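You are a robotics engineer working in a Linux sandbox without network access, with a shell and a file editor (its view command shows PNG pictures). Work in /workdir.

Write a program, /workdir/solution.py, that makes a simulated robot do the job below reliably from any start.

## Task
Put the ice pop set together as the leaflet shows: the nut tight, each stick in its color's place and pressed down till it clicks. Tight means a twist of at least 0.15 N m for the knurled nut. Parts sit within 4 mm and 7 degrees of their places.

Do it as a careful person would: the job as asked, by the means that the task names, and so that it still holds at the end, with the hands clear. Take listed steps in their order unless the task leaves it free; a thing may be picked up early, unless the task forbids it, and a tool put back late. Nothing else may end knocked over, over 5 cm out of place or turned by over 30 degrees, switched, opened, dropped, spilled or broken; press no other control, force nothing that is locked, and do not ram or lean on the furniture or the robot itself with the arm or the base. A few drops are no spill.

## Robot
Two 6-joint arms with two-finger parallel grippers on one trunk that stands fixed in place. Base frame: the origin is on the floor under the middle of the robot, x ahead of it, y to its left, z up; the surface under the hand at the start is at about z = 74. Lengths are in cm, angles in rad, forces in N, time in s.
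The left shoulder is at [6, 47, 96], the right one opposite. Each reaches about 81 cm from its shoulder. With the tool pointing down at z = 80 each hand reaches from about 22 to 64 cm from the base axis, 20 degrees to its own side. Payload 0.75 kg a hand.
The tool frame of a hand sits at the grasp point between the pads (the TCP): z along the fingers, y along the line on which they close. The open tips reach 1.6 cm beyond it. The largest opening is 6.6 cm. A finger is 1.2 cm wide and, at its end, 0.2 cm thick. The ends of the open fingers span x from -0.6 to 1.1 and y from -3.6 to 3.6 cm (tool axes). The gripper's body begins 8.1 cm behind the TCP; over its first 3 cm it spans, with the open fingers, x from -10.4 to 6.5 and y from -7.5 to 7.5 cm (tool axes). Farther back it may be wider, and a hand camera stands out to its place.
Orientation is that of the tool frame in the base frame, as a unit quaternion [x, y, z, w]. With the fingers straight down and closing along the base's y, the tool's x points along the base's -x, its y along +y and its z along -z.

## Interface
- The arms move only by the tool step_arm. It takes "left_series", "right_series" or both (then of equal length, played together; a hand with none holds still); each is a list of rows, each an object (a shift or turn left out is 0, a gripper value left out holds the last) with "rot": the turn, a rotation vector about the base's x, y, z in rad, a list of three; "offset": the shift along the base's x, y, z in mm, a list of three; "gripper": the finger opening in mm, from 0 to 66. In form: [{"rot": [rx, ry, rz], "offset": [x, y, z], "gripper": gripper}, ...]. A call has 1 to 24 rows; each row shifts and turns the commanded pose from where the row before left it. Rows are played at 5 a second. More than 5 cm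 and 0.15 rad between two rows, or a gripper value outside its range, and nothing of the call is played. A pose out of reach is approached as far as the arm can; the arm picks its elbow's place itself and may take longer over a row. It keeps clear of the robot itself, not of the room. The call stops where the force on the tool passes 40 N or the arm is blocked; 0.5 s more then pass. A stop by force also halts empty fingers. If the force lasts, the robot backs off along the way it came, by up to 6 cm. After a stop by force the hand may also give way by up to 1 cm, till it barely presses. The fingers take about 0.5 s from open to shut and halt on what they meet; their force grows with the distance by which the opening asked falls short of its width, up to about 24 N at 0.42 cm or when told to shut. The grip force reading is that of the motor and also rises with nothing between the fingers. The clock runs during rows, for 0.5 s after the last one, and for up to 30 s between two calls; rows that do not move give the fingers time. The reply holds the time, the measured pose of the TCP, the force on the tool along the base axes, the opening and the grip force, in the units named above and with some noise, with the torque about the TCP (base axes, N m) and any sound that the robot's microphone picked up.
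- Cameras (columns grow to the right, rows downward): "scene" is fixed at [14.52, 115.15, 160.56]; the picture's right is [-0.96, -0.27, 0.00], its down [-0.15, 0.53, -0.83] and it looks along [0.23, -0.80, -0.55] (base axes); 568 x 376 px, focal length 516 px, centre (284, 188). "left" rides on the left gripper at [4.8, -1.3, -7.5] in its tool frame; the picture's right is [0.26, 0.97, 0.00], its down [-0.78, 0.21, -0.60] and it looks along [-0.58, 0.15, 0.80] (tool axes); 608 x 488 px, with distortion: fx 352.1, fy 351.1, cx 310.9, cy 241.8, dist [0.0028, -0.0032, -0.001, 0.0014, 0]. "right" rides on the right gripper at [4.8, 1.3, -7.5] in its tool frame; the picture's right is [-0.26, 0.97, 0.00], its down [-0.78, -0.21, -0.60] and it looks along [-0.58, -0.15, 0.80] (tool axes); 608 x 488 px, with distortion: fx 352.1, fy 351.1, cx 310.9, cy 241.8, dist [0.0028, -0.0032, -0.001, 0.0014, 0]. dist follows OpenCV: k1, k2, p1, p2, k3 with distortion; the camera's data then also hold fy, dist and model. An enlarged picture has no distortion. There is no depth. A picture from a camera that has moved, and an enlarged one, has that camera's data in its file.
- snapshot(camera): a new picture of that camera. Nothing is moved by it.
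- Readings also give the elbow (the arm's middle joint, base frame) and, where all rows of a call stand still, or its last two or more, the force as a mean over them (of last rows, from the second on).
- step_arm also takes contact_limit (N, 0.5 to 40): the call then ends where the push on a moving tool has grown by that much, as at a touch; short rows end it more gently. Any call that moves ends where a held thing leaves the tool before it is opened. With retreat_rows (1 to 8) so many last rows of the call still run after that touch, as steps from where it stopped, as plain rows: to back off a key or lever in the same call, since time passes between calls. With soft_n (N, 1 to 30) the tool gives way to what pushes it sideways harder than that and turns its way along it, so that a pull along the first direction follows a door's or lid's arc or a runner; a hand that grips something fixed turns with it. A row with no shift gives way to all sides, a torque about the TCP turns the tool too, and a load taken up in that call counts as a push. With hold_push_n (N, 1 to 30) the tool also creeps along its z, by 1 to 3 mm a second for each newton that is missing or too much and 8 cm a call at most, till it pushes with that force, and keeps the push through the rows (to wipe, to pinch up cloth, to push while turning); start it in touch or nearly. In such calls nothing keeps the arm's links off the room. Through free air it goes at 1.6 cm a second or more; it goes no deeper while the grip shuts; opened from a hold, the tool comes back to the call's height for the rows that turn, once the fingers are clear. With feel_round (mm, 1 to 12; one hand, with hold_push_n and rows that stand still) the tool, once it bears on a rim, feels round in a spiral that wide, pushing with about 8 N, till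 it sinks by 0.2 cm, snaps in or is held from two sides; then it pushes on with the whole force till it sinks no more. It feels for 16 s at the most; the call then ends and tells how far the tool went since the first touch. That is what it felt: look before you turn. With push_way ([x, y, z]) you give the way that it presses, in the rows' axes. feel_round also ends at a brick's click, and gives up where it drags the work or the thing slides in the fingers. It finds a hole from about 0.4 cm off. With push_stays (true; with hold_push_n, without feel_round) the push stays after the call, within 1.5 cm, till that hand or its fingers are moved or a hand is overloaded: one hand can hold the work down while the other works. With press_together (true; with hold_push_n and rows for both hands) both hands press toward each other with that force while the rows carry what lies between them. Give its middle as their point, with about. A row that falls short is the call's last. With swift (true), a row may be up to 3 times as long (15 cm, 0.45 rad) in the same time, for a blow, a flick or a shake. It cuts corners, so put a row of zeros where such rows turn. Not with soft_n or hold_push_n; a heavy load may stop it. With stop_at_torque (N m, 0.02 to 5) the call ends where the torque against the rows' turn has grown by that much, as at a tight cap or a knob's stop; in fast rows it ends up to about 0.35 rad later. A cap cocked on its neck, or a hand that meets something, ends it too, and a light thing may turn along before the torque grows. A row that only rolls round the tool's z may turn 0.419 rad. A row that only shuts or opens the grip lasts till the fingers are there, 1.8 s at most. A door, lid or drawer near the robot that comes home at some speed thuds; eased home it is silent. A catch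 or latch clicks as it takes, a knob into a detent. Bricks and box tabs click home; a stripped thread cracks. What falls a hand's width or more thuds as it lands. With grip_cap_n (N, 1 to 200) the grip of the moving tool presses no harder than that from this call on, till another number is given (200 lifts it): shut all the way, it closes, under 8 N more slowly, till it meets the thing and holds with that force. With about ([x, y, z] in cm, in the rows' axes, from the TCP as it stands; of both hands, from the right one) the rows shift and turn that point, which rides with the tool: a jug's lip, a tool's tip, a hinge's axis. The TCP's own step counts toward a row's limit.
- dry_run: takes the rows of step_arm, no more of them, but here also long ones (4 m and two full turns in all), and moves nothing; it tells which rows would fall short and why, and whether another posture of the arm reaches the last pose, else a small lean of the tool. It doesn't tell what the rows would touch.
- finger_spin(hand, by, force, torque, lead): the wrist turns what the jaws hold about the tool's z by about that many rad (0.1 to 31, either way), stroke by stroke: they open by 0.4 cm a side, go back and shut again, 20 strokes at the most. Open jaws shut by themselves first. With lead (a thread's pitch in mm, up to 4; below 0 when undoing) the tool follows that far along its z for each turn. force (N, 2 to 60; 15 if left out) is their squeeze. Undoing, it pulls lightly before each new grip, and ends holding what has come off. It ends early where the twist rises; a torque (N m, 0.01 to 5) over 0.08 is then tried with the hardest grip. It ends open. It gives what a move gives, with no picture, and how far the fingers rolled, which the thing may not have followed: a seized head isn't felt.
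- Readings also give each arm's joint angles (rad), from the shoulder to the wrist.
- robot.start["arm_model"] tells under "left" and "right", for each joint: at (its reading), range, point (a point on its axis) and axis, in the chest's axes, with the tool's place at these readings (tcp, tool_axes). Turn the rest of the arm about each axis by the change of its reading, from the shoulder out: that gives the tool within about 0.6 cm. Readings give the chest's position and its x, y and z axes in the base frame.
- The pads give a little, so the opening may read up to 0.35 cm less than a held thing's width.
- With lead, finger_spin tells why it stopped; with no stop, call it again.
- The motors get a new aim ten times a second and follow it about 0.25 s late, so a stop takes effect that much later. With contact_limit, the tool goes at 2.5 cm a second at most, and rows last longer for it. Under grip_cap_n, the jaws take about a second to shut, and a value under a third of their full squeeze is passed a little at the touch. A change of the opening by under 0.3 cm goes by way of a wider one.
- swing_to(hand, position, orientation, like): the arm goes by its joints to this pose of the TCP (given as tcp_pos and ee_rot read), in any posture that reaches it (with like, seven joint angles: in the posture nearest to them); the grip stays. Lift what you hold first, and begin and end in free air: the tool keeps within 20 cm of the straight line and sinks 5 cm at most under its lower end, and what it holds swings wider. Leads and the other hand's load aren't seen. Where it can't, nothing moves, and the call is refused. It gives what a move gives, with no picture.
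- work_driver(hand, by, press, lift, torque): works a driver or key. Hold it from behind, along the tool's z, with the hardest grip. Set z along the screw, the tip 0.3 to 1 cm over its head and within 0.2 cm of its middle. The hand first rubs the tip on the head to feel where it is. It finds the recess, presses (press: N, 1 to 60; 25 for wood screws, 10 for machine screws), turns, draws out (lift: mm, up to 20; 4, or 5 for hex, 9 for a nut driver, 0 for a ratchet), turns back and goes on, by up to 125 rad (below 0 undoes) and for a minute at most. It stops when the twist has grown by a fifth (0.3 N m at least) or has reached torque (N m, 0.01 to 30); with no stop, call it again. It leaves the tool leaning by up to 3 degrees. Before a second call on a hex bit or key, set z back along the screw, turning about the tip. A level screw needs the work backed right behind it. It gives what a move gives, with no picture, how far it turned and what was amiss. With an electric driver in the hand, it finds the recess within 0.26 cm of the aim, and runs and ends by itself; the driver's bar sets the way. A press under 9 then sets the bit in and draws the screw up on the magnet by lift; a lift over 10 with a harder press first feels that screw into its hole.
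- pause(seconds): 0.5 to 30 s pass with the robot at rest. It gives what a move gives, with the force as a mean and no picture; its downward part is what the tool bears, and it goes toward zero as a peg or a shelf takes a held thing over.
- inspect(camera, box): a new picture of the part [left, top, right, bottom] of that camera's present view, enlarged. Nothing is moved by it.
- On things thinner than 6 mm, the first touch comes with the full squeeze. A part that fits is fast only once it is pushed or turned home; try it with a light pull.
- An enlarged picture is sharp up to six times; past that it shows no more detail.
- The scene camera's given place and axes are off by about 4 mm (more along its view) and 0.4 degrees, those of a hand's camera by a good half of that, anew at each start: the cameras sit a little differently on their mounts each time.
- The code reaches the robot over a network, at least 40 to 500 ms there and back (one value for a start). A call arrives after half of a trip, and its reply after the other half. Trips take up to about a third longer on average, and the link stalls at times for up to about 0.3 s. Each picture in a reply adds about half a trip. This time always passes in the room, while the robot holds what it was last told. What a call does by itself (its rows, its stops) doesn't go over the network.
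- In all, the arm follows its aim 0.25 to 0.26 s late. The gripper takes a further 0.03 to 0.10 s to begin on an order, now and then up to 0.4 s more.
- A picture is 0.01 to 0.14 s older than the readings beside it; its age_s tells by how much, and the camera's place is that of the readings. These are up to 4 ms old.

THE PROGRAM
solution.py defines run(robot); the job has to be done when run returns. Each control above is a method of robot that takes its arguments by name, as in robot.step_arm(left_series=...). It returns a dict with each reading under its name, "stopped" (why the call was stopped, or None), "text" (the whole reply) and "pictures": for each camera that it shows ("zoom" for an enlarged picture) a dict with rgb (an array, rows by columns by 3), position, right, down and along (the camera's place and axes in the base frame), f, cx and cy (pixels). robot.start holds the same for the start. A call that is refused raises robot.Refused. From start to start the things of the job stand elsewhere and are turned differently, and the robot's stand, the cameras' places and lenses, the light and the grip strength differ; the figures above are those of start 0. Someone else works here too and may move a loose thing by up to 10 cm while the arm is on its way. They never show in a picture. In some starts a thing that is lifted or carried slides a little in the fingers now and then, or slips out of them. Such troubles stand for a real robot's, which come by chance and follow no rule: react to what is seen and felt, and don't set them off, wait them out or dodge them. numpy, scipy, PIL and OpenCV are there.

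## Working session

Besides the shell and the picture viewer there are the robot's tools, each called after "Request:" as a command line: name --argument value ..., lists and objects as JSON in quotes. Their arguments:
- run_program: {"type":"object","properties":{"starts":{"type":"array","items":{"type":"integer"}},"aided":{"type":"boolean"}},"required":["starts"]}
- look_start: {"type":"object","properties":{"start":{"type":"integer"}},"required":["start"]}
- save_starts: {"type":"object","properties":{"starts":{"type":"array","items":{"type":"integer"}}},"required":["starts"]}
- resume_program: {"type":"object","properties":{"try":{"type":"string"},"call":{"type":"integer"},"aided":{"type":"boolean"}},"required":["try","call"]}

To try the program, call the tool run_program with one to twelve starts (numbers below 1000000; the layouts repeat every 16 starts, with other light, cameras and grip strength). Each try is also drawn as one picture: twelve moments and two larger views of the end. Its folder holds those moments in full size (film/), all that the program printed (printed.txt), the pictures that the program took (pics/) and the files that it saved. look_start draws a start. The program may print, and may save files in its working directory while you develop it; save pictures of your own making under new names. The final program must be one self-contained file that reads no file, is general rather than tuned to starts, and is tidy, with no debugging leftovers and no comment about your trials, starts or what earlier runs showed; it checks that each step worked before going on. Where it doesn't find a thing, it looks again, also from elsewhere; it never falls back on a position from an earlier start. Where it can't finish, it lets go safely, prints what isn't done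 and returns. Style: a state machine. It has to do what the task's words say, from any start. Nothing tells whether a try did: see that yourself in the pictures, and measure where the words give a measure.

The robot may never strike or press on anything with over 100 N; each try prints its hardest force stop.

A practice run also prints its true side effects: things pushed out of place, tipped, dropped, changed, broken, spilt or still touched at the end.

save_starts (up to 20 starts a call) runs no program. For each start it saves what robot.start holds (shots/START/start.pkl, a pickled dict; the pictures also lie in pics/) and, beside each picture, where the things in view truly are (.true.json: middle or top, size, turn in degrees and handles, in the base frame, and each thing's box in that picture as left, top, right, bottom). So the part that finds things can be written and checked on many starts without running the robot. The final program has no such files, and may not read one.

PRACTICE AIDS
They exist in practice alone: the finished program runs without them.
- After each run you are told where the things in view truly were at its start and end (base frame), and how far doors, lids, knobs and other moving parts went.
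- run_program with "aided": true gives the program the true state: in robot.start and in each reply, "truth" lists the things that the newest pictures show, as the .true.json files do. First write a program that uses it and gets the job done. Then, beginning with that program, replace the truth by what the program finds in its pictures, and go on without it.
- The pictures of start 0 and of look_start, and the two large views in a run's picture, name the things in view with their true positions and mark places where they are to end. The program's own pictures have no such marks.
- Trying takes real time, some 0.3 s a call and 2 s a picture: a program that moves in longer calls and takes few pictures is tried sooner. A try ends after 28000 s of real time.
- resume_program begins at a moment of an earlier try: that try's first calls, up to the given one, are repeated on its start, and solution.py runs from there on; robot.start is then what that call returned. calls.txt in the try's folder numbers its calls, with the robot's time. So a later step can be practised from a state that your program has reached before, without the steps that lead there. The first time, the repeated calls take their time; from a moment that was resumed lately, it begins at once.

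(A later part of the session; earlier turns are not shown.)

```bash
cd /workdir && ls && wc -l src/*.py && cat mk.sh r13.sh
```

```text
e1.py
ed.py
exp
ld.py
lst.py
m2.py
m3.py
m4.py
m5.py
m6.py
m7.py
m8.py
m9.py
measure.py
mk.sh
mv.py
off.py
pics
r13.sh
r6.sh
runs
shots
solution.py
src
src_016
src_019
src_020
src_021
st.py
start0
t1.py
t10.py
t11.py
t12.py
t13.py
t14.py
t15.py
t16.py
t2.py
t20.py
t21.py
t22.py
t23.py
t24.py
t25.py
t26.py
t27.py
t28.py
t29.py
t3.py
t30.py
t31.py
t32.py
t33.py
t34.py
t35.py
t36.py
t37.py
t38.py
t39.py
t4.py
t40.py
t41.py
t42.py
t43.py
t44.py
t45.py
t46.py
t47.py
t48.py
t49.py
t5.py
t50.py
t51.py
t52.py
t53.py
t6.py
t7.py
t8.py
t9.py
truecam.py
v
    86 src/a_geo.py
   131 src/b_shape.py
    32 src/c_parts.py
    61 src/d_kin.py
   233 src/e_arm.py
   123 src/f_view.py
   142 src/g_fit.py
   127 src/h_calib.py
   231 src/i_find.py
   125 src/j_room.py
   297 src/k_grasp.py
   299 src/l_hands.py
   528 src/m_job.py
  2415 total
# mk.sh [limit] [stop state] [resume run] [call]
cat src/*.py exp/rec.py exp/main.py > solution.py; echo "LIMIT=${1:-80}; STOP='${2:-}'; RESUME=('${3:-}',${4:-0})" >> solution.py; python -c "import solution"
export OMP_NUM_THREADS=1; (timeout 500 python t13.py $1 > v/o1 2>&1 & timeout 500 python t13.py $2 > v/o2 2>&1; wait); cat v/o1 v/o2 | grep -v "cost [01]\.[0-9] \|haul \[0. 0. 0.\|put stand" | sed 's/\[0.  0.  3.5\]//' | awk '/^start/{n=0} {if(n++<12 || /LOOP|ok|TROUBLE/)print}'
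```

```bash
cd /workdir && cat src/m_job.py
```

```text
# ---------------------------------------------------------------- the state machine

State = enum.Enum('State', 'CALIBRATE SURVEY STAND FRAME NUT SCREW TIGHTEN MOLDS STICKS CHECK RECOVER LEAVE DONE')
LEAFLET = ('blue', 'purple', 'pink', 'pink', 'purple', 'blue')
STROKE, SNUG, TIGHT, FIRM_TWIST, WRIST_FRICTION = 5.4, .1, .15, .35, .1
STICK_PUSHES = (18., 26.)
# The heights above the table at which a part may have come to lie.
FLOORS = (0., 2.7, 7.3, 10.5)
# A mold may lean toward or away from the hand's camera by more than its picture shows.
UNSEEN_TILTS = np.array([0, 0, -5, 5, -10, 10]) * DEG
MOST_TROUBLES, MOST_STEPS = 12, 150


def cheapest(choices):
    return min(choices, key=lambda choice: choice.cost, default=NO_CHOICE)


def sits(thing, seat, proud=.4):
    """Whether a thing is in this seat, either way round, or no more than so far above it."""
    off = inv(seat) @ thing.pose
    return (norm(off[:2, 3]) < .5 and abs(off[2, 3]) < proud and off[2, 2] > .98
            and (abs(off[0, 0]) > .98 or thing.shape is NUT))


def nearest_way(T, wanted):
    return min(both_ways(T), key=lambda way: norm(delta(way, wanted)[:3]))


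class Job:
    """Each state is a method that does one step and gives the next state."""

    def __init__(self, robot):
        self.rig = Rig(robot)
        self.left, self.right = self.rig.arms
        self.room = self.planner = self.hands = None
        self.done, self.troubles, self.checks = set(), collections.Counter(), 0

    def run(self, state=State.CALIBRATE):
        for step in itertools.count():
            if state is State.DONE:
                return
            if step == MOST_STEPS:
                state = State.LEAVE
            CHECKPOINT(self, state) #DEBUG
            try:
                state = getattr(self, state.name.lower())()
            except Exception as trouble:
                print(f'{state.name}: {trouble}')
                NOTE('TROUBLE', trouble if isinstance(trouble, Trouble) else traceback.format_exc()) #DEBUG
                self.troubles[state] += 1
                if state is State.LEAVE:
                    state = State.LEAVE if self.troubles[state] < 3 else State.DONE
                elif self.troubles.total() > MOST_TROUBLES:
                    state = State.LEAVE
                else:
                    state = State.RECOVER if self.room else State.CALIBRATE

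    # ------------------------------------------------ what is where

    def all(self, shape):
        return [thing for thing in self.room.things if thing.shape is shape]

    def the(self, shape):
        if not self.all(shape):
            raise Trouble(f'the {NAMES[shape]} has not been found')
        return self.all(shape)[0]

    def seat(self, shape, slot=None):
        height = {FRAME: 0, NUT: FRAME_THICK, MOLD: FRAME_THICK - FLANGE_Z, STICK: FRAME_THICK - FLANGE_Z + MOLD_TOP}
        return self.the(STAND).pose @ shift(*((0, 0) if slot is None else SLOTS[slot]), POST_TOP + height[shape])

    def seated(self, shape, slot=None):
        """The part that is in its place, be it fast or not yet."""
        return next((thing for thing in self.all(shape) if sits(thing, self.seat(shape, slot), .3 if shape is FRAME else 1.)
                     and thing.colour in (None, LEAFLET[slot or 0])), None)

    def assembled(self):
        parts = [self.the(STAND), self.seated(FRAME), self.seated(NUT)]
        parts += [self.seated(shape, slot) for shape in (MOLD, STICK) for slot in range(len(SLOTS))]
        return [part for part in parts if part and part is not self.left.held]

    def loose(self, shape):
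        assembled = self.assembled()
        return [thing for thing in self.all(shape) if thing not in assembled]

    def locate_set(self, views):
        """Corrects the place of the stand and of all that is on it."""
        parts = self.assembled()
        leader = self.the(FRAME if self.seated(FRAME) in parts else STAND)
        on_leader = [inv(leader.pose) @ part.pose for part in parts]
        self.hands.locate(leader, views, turns=[sign * k * 5 * DEG for k in range(1, 19) for sign in (-1, 1)],
                          riders=[part for part in parts if part in self.done and part is not leader])
        placed = righted(leader.pose)
        for part, T in zip(parts, on_leader):
            part.pose = placed @ T

    def survey_views(self):
        """Views of the whole table; each survey takes them from other places than the one before."""
        views, lap = [], self.troubles.total()
        aside = shift(*rot(EZ * 2.4 * lap) @ EX * 3 * bool(lap))
        for arm in self.rig.arms:
            if not arm.aim_known:
                arm.find_aim()
            arm.move(parking(arm), opening=WIDEST)
        for arm in self.rig.arms:
            for T in survey_poses(arm):
                varied = aside @ T @ turn(EZ * .25 * np.sin(2. * lap))
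                arm.move(varied if arm.reaches(varied) else T, pace=4.8)
                views.append(arm.look())
            arm.move(parking(arm))
        return views

    def find_set(self, views):
        """The stand and the parts that are done, wherever they have been moved together."""
        frame, parts = self.the(FRAME), [self.the(STAND), *self.done]
        on_frame = [inv(frame.pose) @ part.pose for part in parts]

        def fitted(guess):
            T = nearest_way(guess.pose, frame.pose)
            riders = [part.at(T @ on) for part, on in zip(parts, on_frame) if part is not frame]
            return fit(frame.at(T), views_of(guess.middle, views, 10), .8, freedom(tilt=.3, height=.2), riders)

        guesses = [frame] + Plan(views).search(frame.at(shift(z=TABLE + POST_TOP)), POST_TOP + FRAME_THICK, 4)
        seen = max(map(fitted, guesses), key=lambda thing: thing.score)
        NOTE('set', seen.score, delta(frame.pose, seen.pose) / [DEG, DEG, DEG, 1, 1, 1]) #DEBUG
        if seen.score < .38:
            self.done.clear()
            return []
        for part, on in zip(parts, on_frame):
            part.pose = righted(seen.pose) @ on
        return parts

    def take_stock(self, views, expected):
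        """Checks the things that were known, searches for all others and maps the table."""
        known = self.find_set(views) if self.done else []
        for thing in [thing for thing in expected if thing not in known]:
            seen = fit(thing, views_of(thing.middle, views, 10), .5, freedom(tilt=3, height=.3), [t for t in expected if t is not thing])
            NOTE('stock', thing.name, seen.score, seen.in_view) if seen.score < .6 else 0 #DEBUG
            if seen.score > .5 and (thing.shape.radius > 10 or can_rest(seen, known)):
                thing.pose = seen.pose
                known.append(thing)
        finder = Finder(views, known)

        def lacking(shape, count=1, colour=None):
            return count - sum(thing.shape is shape and thing.colour == colour for thing in finder.known)

        if lacking(STAND):
            finder.stand()
        if lacking(FRAME):
            finder.frame()
        if lacking(MOLD, 6):
            finder.upright_molds(lacking(MOLD, 6))
        for board in (MOLD_BOARD, STICK_BOARD):
            if lacking(board):
                finder.board(board)
        Room(views, finder.known)
        for colour in sorted(set(LEAFLET)):
            if lacking(STICK, 2, colour):
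                finder.sticks(colour, lacking(STICK, 2, colour))
        for floor in FLOORS:
            if lacking(NUT):
                finder.nut(floor)
            if lacking(MOLD, 6):
                finder.fallen_molds(lacking(MOLD, 6), floor)
        self.room = Room(views, sorted(finder.known, key=lambda thing: -thing.shape.radius))
        self.planner, self.hands = Planner(self.rig, self.room), Hands(self.rig, self.room)
        NOTE('things', len(finder.known)) #DEBUG

    def shift_aside(self, things, shunned=None, depth=2):
        """Lays one of these things where it is handier, or else one that is in its way; tells whether it did."""
        small = [thing for shape in (MOLD, STICK, NUT) for thing in self.loose(shape)]
        for (grasps, limit), ignored in itertools.product(((grasps_of, 13.), (skew_grasps_of, 50.)), ([], small)[:depth]):
            choice = cheapest(self.planner.take(thing, self.rig.arms, grasps(thing.shape),
                                                self.planner.onto_table(thing, shunned), limit, ignored) for thing in things)
            if choice.thing and not ignored:
                self.hands.pick(choice)
                self.hands.put_down(choice.arm, choice.place)
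                return True
            if choice.thing:
                points, wanted = swept(approach(choice.thing.pose @ choice.grasp.tool, choice.way_in), choice.grasp.opening)
                in_the_way = [thing for thing in small if thing is not choice.thing
                              and (thing.shape.distance(apply(inv(thing.pose), points)) < wanted).any()]
                if self.shift_aside(in_the_way, points, depth - 1):
                    return True
        return False

    def clear_track(self, stand, haul):
        """Takes away one thing that lies on the stand or where it is to be dragged; tells whether it did."""
        track = np.vstack([apply(stand.pose, ring(11.5 + t, 6.2 + t, 1.6, 0)) + haul * t / 1.5 for t in (0, 1.5 * haul.any())])
        track = spatial.Delaunay(track[:, :2])
        in_the_way = [thing for shape in (MOLD, STICK, NUT) for thing in self.all(shape)
                      if track.find_simplex(apply(thing.pose, shape.cloud)[:, :2]).max() >= 0]
        return self.shift_aside(in_the_way, self.room.cells[track.find_simplex(self.room.cells) >= 0])

    def make_handy(self, shape):
        if not self.shift_aside([self.the(STAND)] if shape is STAND else self.loose(shape)):
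            raise Trouble(f'no loose {NAMES[shape]} can be taken')

    # ------------------------------------------------ states

    def calibrate(self):
        """Looks the table over, and learns from these pictures how the joints and the cameras truly sit."""
        views = self.survey_views()
        calibration = Calibration(views, self.rig.arms)
        calibration.by_texture()
        finder = Finder(views)
        plates = finder.stand() + finder.frame()
        molds = finder.upright_molds(6)
        plates += finder.board(STICK_BOARD)
        for thing in plates + molds:
            x, y, z = thing.pose[:3, 3]
            thing.pose = level(x, y, z if thing in molds else TABLE + 1.95 * (thing.shape is FRAME), heading(thing.pose[:, 0]))
        calibration.by_shapes(plates + molds, [freedom(tilt=.03, height=.5 if t in molds else .01) for t in plates + molds])
        for view in views:
            view.mask_fingers()
        self.take_stock(views, [])
        return State.STAND

    def survey(self):
        self.take_stock(self.survey_views(), self.room.things)
        return State.STAND

    def stand(self):
        """Sets the stand where the left hand can work on it from straight above."""
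        stand, arm = self.the(STAND), self.left
        if abs(span(arm, stand.middle) - EASY_SPAN) < 11 or self.seated(FRAME):
            return State.FRAME
        choice = self.planner.take(stand, [arm], grasps_of(STAND), self.planner.onto_table(stand), 20.)
        farthest = min(LIFTING_SPAN - self.troubles[State.STAND], np.inf if choice.thing else span(arm, stand.middle) - 3)
        haul = self.planner.haul(stand, arm, farthest)
        if self.clear_track(stand, haul):
            return State.STAND
        if not choice.thing:
            tug = self.planner.take(stand, self.rig.arms, tugs(), self.planner.along(stand, haul), 20.)
            if tug.thing:
                self.hands.drag(tug)
            else:
                self.make_handy(STAND)
            return State.STAND
        self.hands.seize(choice)
        NOTE('haul', haul, span(arm, stand.middle)) #DEBUG
        if haul.any():
            arm.move(pose(None, haul + EZ * .5) @ arm.tool, pace=1.)
        arm.move(shift(z=4) @ arm.tool, pace=1.)
        if arm.opening < choice.grasp.width / 2:
            self.hands.lay_down(arm)
            raise Trouble('the stand has slid in the fingers')
        self.hands.inspect_load(arm)
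        self.hands.put_down(arm, choice.place)
        return State.STAND

    def frame(self):
        frame, arm = self.the(FRAME), self.left
        if self.seated(FRAME):
            self.done.add(frame)
            return State.NUT
        choice = self.planner.take(frame, [arm], grasps_by(FRAME, 'middle'), self.planner.into(frame, [self.seat(FRAME)], 5), 15.)
        if not choice.thing:
            self.make_handy(FRAME)
            return State.FRAME
        views = []
        for back in (7., 0.):
            self.hands.travel(arm, shift(z=5) @ choice.place @ choice.grasp.tool @ shift(x=back), WIDEST)
            views.append(arm.look())

        def sight(view):
            self.hands.locate(self.the(STAND), [view], .5, freedom(.1, .15, .3, .02))
            return nearest_way(self.seat(FRAME), choice.place)

        self.locate_set(views)
        self.hands.pick(choice)
        self.hands.travel(arm, self.hands.holding_at(arm, nearest_way(self.seat(FRAME), choice.place), 4))
        place = self.hands.put_on_pins(arm, sight, STUD_TOP - POST_TOP + .35, [(.85, 1.2), (-.3, .25)])
        self.hands.let_go(arm)
        frame.pose = place
        self.locate_set([arm.look()])
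        return State.FRAME

    def over_stud(self, wrist):
        """The nut's seat, turned so that the left hand holds the nut there with its last joint at this angle."""
        seat = self.seat(NUT)
        return seat @ turn(EZ * (self.left.link.inverse(seat @ BY_TOP.tool)[5] - wrist))

    def sight_stud(self, view):
        self.locate_set([view])
        stud = fit(Thing(STUD, self.over_stud(-STROKE / 2)), [view], .25, freedom(.1, .1, .1, .03), self.all(NUT) + self.all(FRAME))
        NOTE('stud', stud.score, (stud.pose - self.seat(NUT))[:3, 3]) #DEBUG
        return stud.pose

    def nut(self):
        nut, arm = self.the(NUT), self.left
        if self.seated(NUT):
            return State.MOLDS if nut in self.done else State.SCREW
        nut.pose = righted(nut.pose)
        choice = self.planner.take(nut, [arm], grasps_by(NUT, 'top'), lambda *_: (0, self.seat(NUT)))
        if not choice.thing:
            self.make_handy(NUT)
            return State.NUT
        self.hands.pick(choice)
        arm.in_hand = arm.in_hand @ choice.grasp.tool @ inv(BY_TOP.tool)
        self.hands.travel(arm, self.hands.holding_at(arm, self.over_stud(-STROKE / 2), 5.5))
        place = self.hands.put_on_pins(arm, self.sight_stud, STUD_TOP - POST_TOP - FRAME_THICK + .35, [(.35, .7)])
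        arm.roll(STROKE, stop_at_torque=SNUG)
        NOTE('nut started', self.hands.offset(arm, place), arm.read('ft_force'), arm.twist) #DEBUG
        self.hands.let_go(arm)
        nut.pose = shift(z=.5) @ place
        return State.SCREW

    def take_nut(self, wrist):
        """Takes the nut on its stud, with the last joint at this angle and the fingertips well above the frame."""
        arm = self.left
        if norm(arm.tool[:3, 3] - self.the(NUT).middle) > 2.2:
            self.hands.travel(arm, self.over_stud(wrist) @ BY_TOP.tool @ shift(z=-3), BY_TOP.opening)
        self.locate_set([arm.look()])
        goal = self.over_stud(wrist) @ BY_TOP.tool @ shift(z=-.25)
        if norm(delta(goal, arm.tool)[3:]) > .5:
            arm.move(goal, pace=1.)
        arm.settle(goal, tolerance=.1)
        if abs(arm.grip(0) - BY_TOP.width) > .3:
            raise Trouble('the nut is not on its stud')

    def screw(self):
        """Runs the nut down stroke by stroke; a light push keeps the stand from turning along."""
        arm = self.left
        for _ in range(12):
            self.take_nut(-STROKE / 2)
            arm.bear_down(10)
            free = arm.roll(STROKE, .4, stop_at_torque=SNUG)
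            NOTE('stroke', free, arm.q[5], (arm.tool - self.seat(NUT))[:3, 3], arm.read('ft_force'), arm.twist) #DEBUG
            if not free:
                self.hands.let_go(arm)
                return State.TIGHTEN
            arm.ease_off()
            arm.grip(BY_TOP.opening)
            arm.roll(-STROKE)
        raise Trouble('the nut does not run down')

    def tighten(self):
        """Sees that the nut is down on the frame, and turns it in small steps till it takes a firm twist.

        The twist counts only as long as the fingertips are off the frame.
        """
        arm, nut = self.left, self.the(NUT)
        views = [arm.look()]
        self.locate_set(views)
        seen = max((fit(nut.at(shift(z=z) @ self.seat(NUT)), views, .3, freedom(.1, 1, .02, .3)) for z in (0, .4, .8)),
                   key=lambda thing: thing.score)
        NOTE('nut height', seen.score, delta(self.seat(NUT), seen.pose)[3:], keep=[seen]) #DEBUG
        if seen.score < .3:
            raise Trouble('the nut is not on its stud')
        nut.pose, twists = seen.pose, [0, 0]
        if not sits(nut, self.seat(NUT), .3):
            return State.SCREW
        self.take_nut(-1.)
        arm.bear_down(15)
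        while len(twists) < 40 and np.mean(twists[-2:]) < FIRM_TWIST:
            arm.roll(.03 if twists[-1] > TIGHT else .07)
            if (arm.tool - self.seat(NUT))[2, 3] < FINGER_TIP + .15:
                break
            twists.append(arm.twist)
        NOTE('tighten', np.array(twists), arm.read('ft_force'), (arm.tool - self.seat(NUT))[2, 3] - FINGER_TIP) #DEBUG
        arm.roll(-.03)
        arm.ease_off()
        self.hands.let_go(arm)
        if np.mean(sorted(twists)[-3:]) < TIGHT + WRIST_FRICTION:
            return State.SCREW
        self.done.add(nut)
        return State.MOLDS

    def bring_over(self, place, height):
        """Carries the left hand's load over a place in the set, looks at both and gives the corrected place."""
        arm, on_stand = self.left, inv(self.the(STAND).pose) @ place
        if height:
            self.hands.travel(arm, self.hands.holding_at(arm, place, height))
        self.locate_set([self.hands.inspect_load(arm)])
        return self.the(STAND).pose @ on_stand

    def molds(self):
        arm, choice = self.left, NO_CHOICE
        self.done.update(part for part in self.assembled() if part.shape is MOLD)
        seats = [self.seat(MOLD, slot) for slot in range(len(SLOTS)) if not self.seated(MOLD, slot)]
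        if not seats:
            return State.STICKS
        for mold in self.loose(MOLD):
            choice = cheapest([choice, self.planner.take(mold, [arm], grasps_by(MOLD, 'neck'),
                                                         self.planner.into(mold, seats, 10), min(choice.cost, 9.))])
        if not choice.thing:
            self.make_handy(MOLD)
            return State.MOLDS
        self.hands.pick(choice)
        place = choice.place
        for tilt in UNSEEN_TILTS:
            place = self.bring_over(place, 10)
            arm.in_hand = between_pads(turn(EY * tilt)) @ arm.in_hand
            self.hands.lower(arm, place, 7., .2)
            if self.hands.sink(arm, place, 4.5, 2.):
                self.hands.lower(arm, place, 2., .1, EZ * FLANGE_Z)
                if self.hands.sink(arm, place, -.1):
                    self.hands.let_go(arm, 1.)
                    choice.thing.pose = place
                    self.hands.locate(choice.thing, [arm.look()], reach=.4)
                    choice.thing.pose = place
                    return State.MOLDS
        raise Trouble('the mold does not go into its slot')

    def sticks(self):
        arm, choice = self.left, NO_CHOICE
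        waiting = [slot for slot in range(len(SLOTS)) if self.seated(STICK, slot) not in self.done]
        if not waiting:
            return State.CHECK
        for slot in waiting:
            if self.seated(STICK, slot):
                return self.press_again(slot)

        def into_mold(stick):
            return self.planner.into(stick, [self.seat(STICK, slot) for slot in waiting if LEAFLET[slot] == stick.colour], 7)

        for stick in self.loose(STICK):
            for hand, grasps, sequel in ((arm, grasps_by(STICK, 'handle'), into_mold(stick)),
                                         (self.right, grasps_of(STICK), self.planner.hand_over)):
                choice = cheapest([choice, self.planner.take(stick, [hand], grasps, sequel, min(choice.cost, 9.))])
        if not choice.thing:
            self.make_handy(STICK)
            return State.STICKS
        stick, place = choice.thing, choice.place
        self.hands.pick(choice)
        if choice.arm is not arm:
            self.change_hands(choice.place)
            _, place = into_mold(stick)(arm, grasp_in(arm), np.inf)
            if place is None:
                raise Trouble('the mold is out of reach')
        place, self.rig.snapped = self.bring_over(place, 7), False
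        self.hands.lower(arm, place, 6., .2, EZ * BLADE_END)
        for peck, force in zip(PECKS, np.linspace(*STICK_PUSHES, 9)):
            stick.DBG = place #DEBUG
            trim = self.hands.poise(arm, place, .8, peck)
            if self.hands.press_home(arm, [trim, -EZ * .18, -EZ * .18], force):
                self.hands.let_go(arm)
                stick.pose = place
                self.done.add(stick)
                return State.STICKS
            arm.move(shift(z=2.5) @ arm.tool, pace=1.)
            place = self.bring_over(place, 0)
        raise Trouble('the stick does not click')

    def change_hands(self, meeting):
        """Passes a stick from the right hand to the left; if it has slid on the way, the meeting is planned anew."""
        for _ in range(3):
            if meeting is None:
                break
            place, taking = meeting
            if self.hands.hold_out(self.right, place):
                return self.hands.pass_over(taking)
            _, meeting = self.planner.hand_over(self.right, grasp_in(self.right), 15.)
        raise Trouble('the stick cannot be passed on as it is held')

    def press_again(self, slot):
        """Presses on a stick that stands in its mold but may not be home."""
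        stick = self.seated(STICK, slot)
        place = nearest_way(self.seat(STICK, slot), stick.pose)
        choice = self.planner.take(stick, [self.left], grasps_by(STICK, 'handle'), self.planner.into(stick, [place], 0))
        if not choice.thing:
            raise Trouble('the stick cannot be taken')
        self.hands.seize(choice)
        stick.DBG = place #DEBUG
        self.rig.snapped = False
        try:
            self.hands.press_home(self.left, [], np.mean(STICK_PUSHES))
        finally:
            self.hands.let_go(self.left)
        stick.pose = place
        self.done.add(stick)
        return State.STICKS

    def check(self):
        """Looks the finished set over from all sides."""
        views = self.hands.look_around(self.left, self.the(NUT).middle, 4, 21.)
        self.locate_set(views)
        self.checks += 1
        for part in self.assembled()[2:]:
            seen = fit(part, views, .6, freedom(3, 3, .3, .3), self.room.but(part))
            NOTE('check', part.name, seen.score, seen.in_view, delta(part.pose, seen.pose) / [DEG, DEG, DEG, 1, 1, 1]) #DEBUG
            if seen.score < (.15 if part.shape is MOLD else .4):
                self.done.discard(part)
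                raise Trouble(f'a {part.name} has left its place')
            if part.shape is STICK and not sits(seen, part.pose, .25):
                self.done.discard(part)
        return State.STICKS if self.lacks() and self.checks < 3 else State.LEAVE

    def lacks(self):
        """What is not done, in words."""
        count = collections.Counter(part.shape for part in self.done)
        return [words.format(wanted - count[shape]) for shape, wanted, words in (
            (FRAME, 1, 'the frame is not on the stand'), (NUT, 1, 'the nut is not tight'),
            (MOLD, 6, '{} of the molds not in the frame'), (STICK, 6, '{} of the sticks not pressed home')) if count[shape] < wanted]

    def recover(self):
        """Empties and parks both hands, so that the table can be looked over anew."""
        self.empty_hands(self.troubles[State.RECOVER] % 3 < 2)
        return State.SURVEY

    def leave(self):
        if self.room:
            self.empty_hands(not self.troubles[State.LEAVE])
        return State.DONE

    def empty_hands(self, by_plan):
        """Parks the hands; a load is put down first, on a spot chosen for it or else right below."""
        for arm in self.rig.arms:
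            if arm.held and (arm.grip(0) < EMPTY or (arm is self.left and arm.held is self.right.held)):
                arm.held = None
            if not arm.held:
                if norm(arm.tool[:3, 3] - parking(arm)[:3, 3]) > 4:
                    self.hands.let_go(arm, .6)
                self.hands.park(arm)
        for arm in self.rig.arms:
            if arm.held and by_plan:
                _, place = self.planner.onto_table(arm.held)(arm, grasp_in(arm), np.inf)
                self.hands.put_down(arm, arm.taken_from if place is None else place)
            elif arm.held:
                self.hands.lay_down(arm)
            self.hands.park(arm)


def run(robot):
    job = Job(robot)
    job.run()
    print('Not done: ' + '; '.join(job.lacks()) if job.lacks() else 'The ice pop set is put together.')
```

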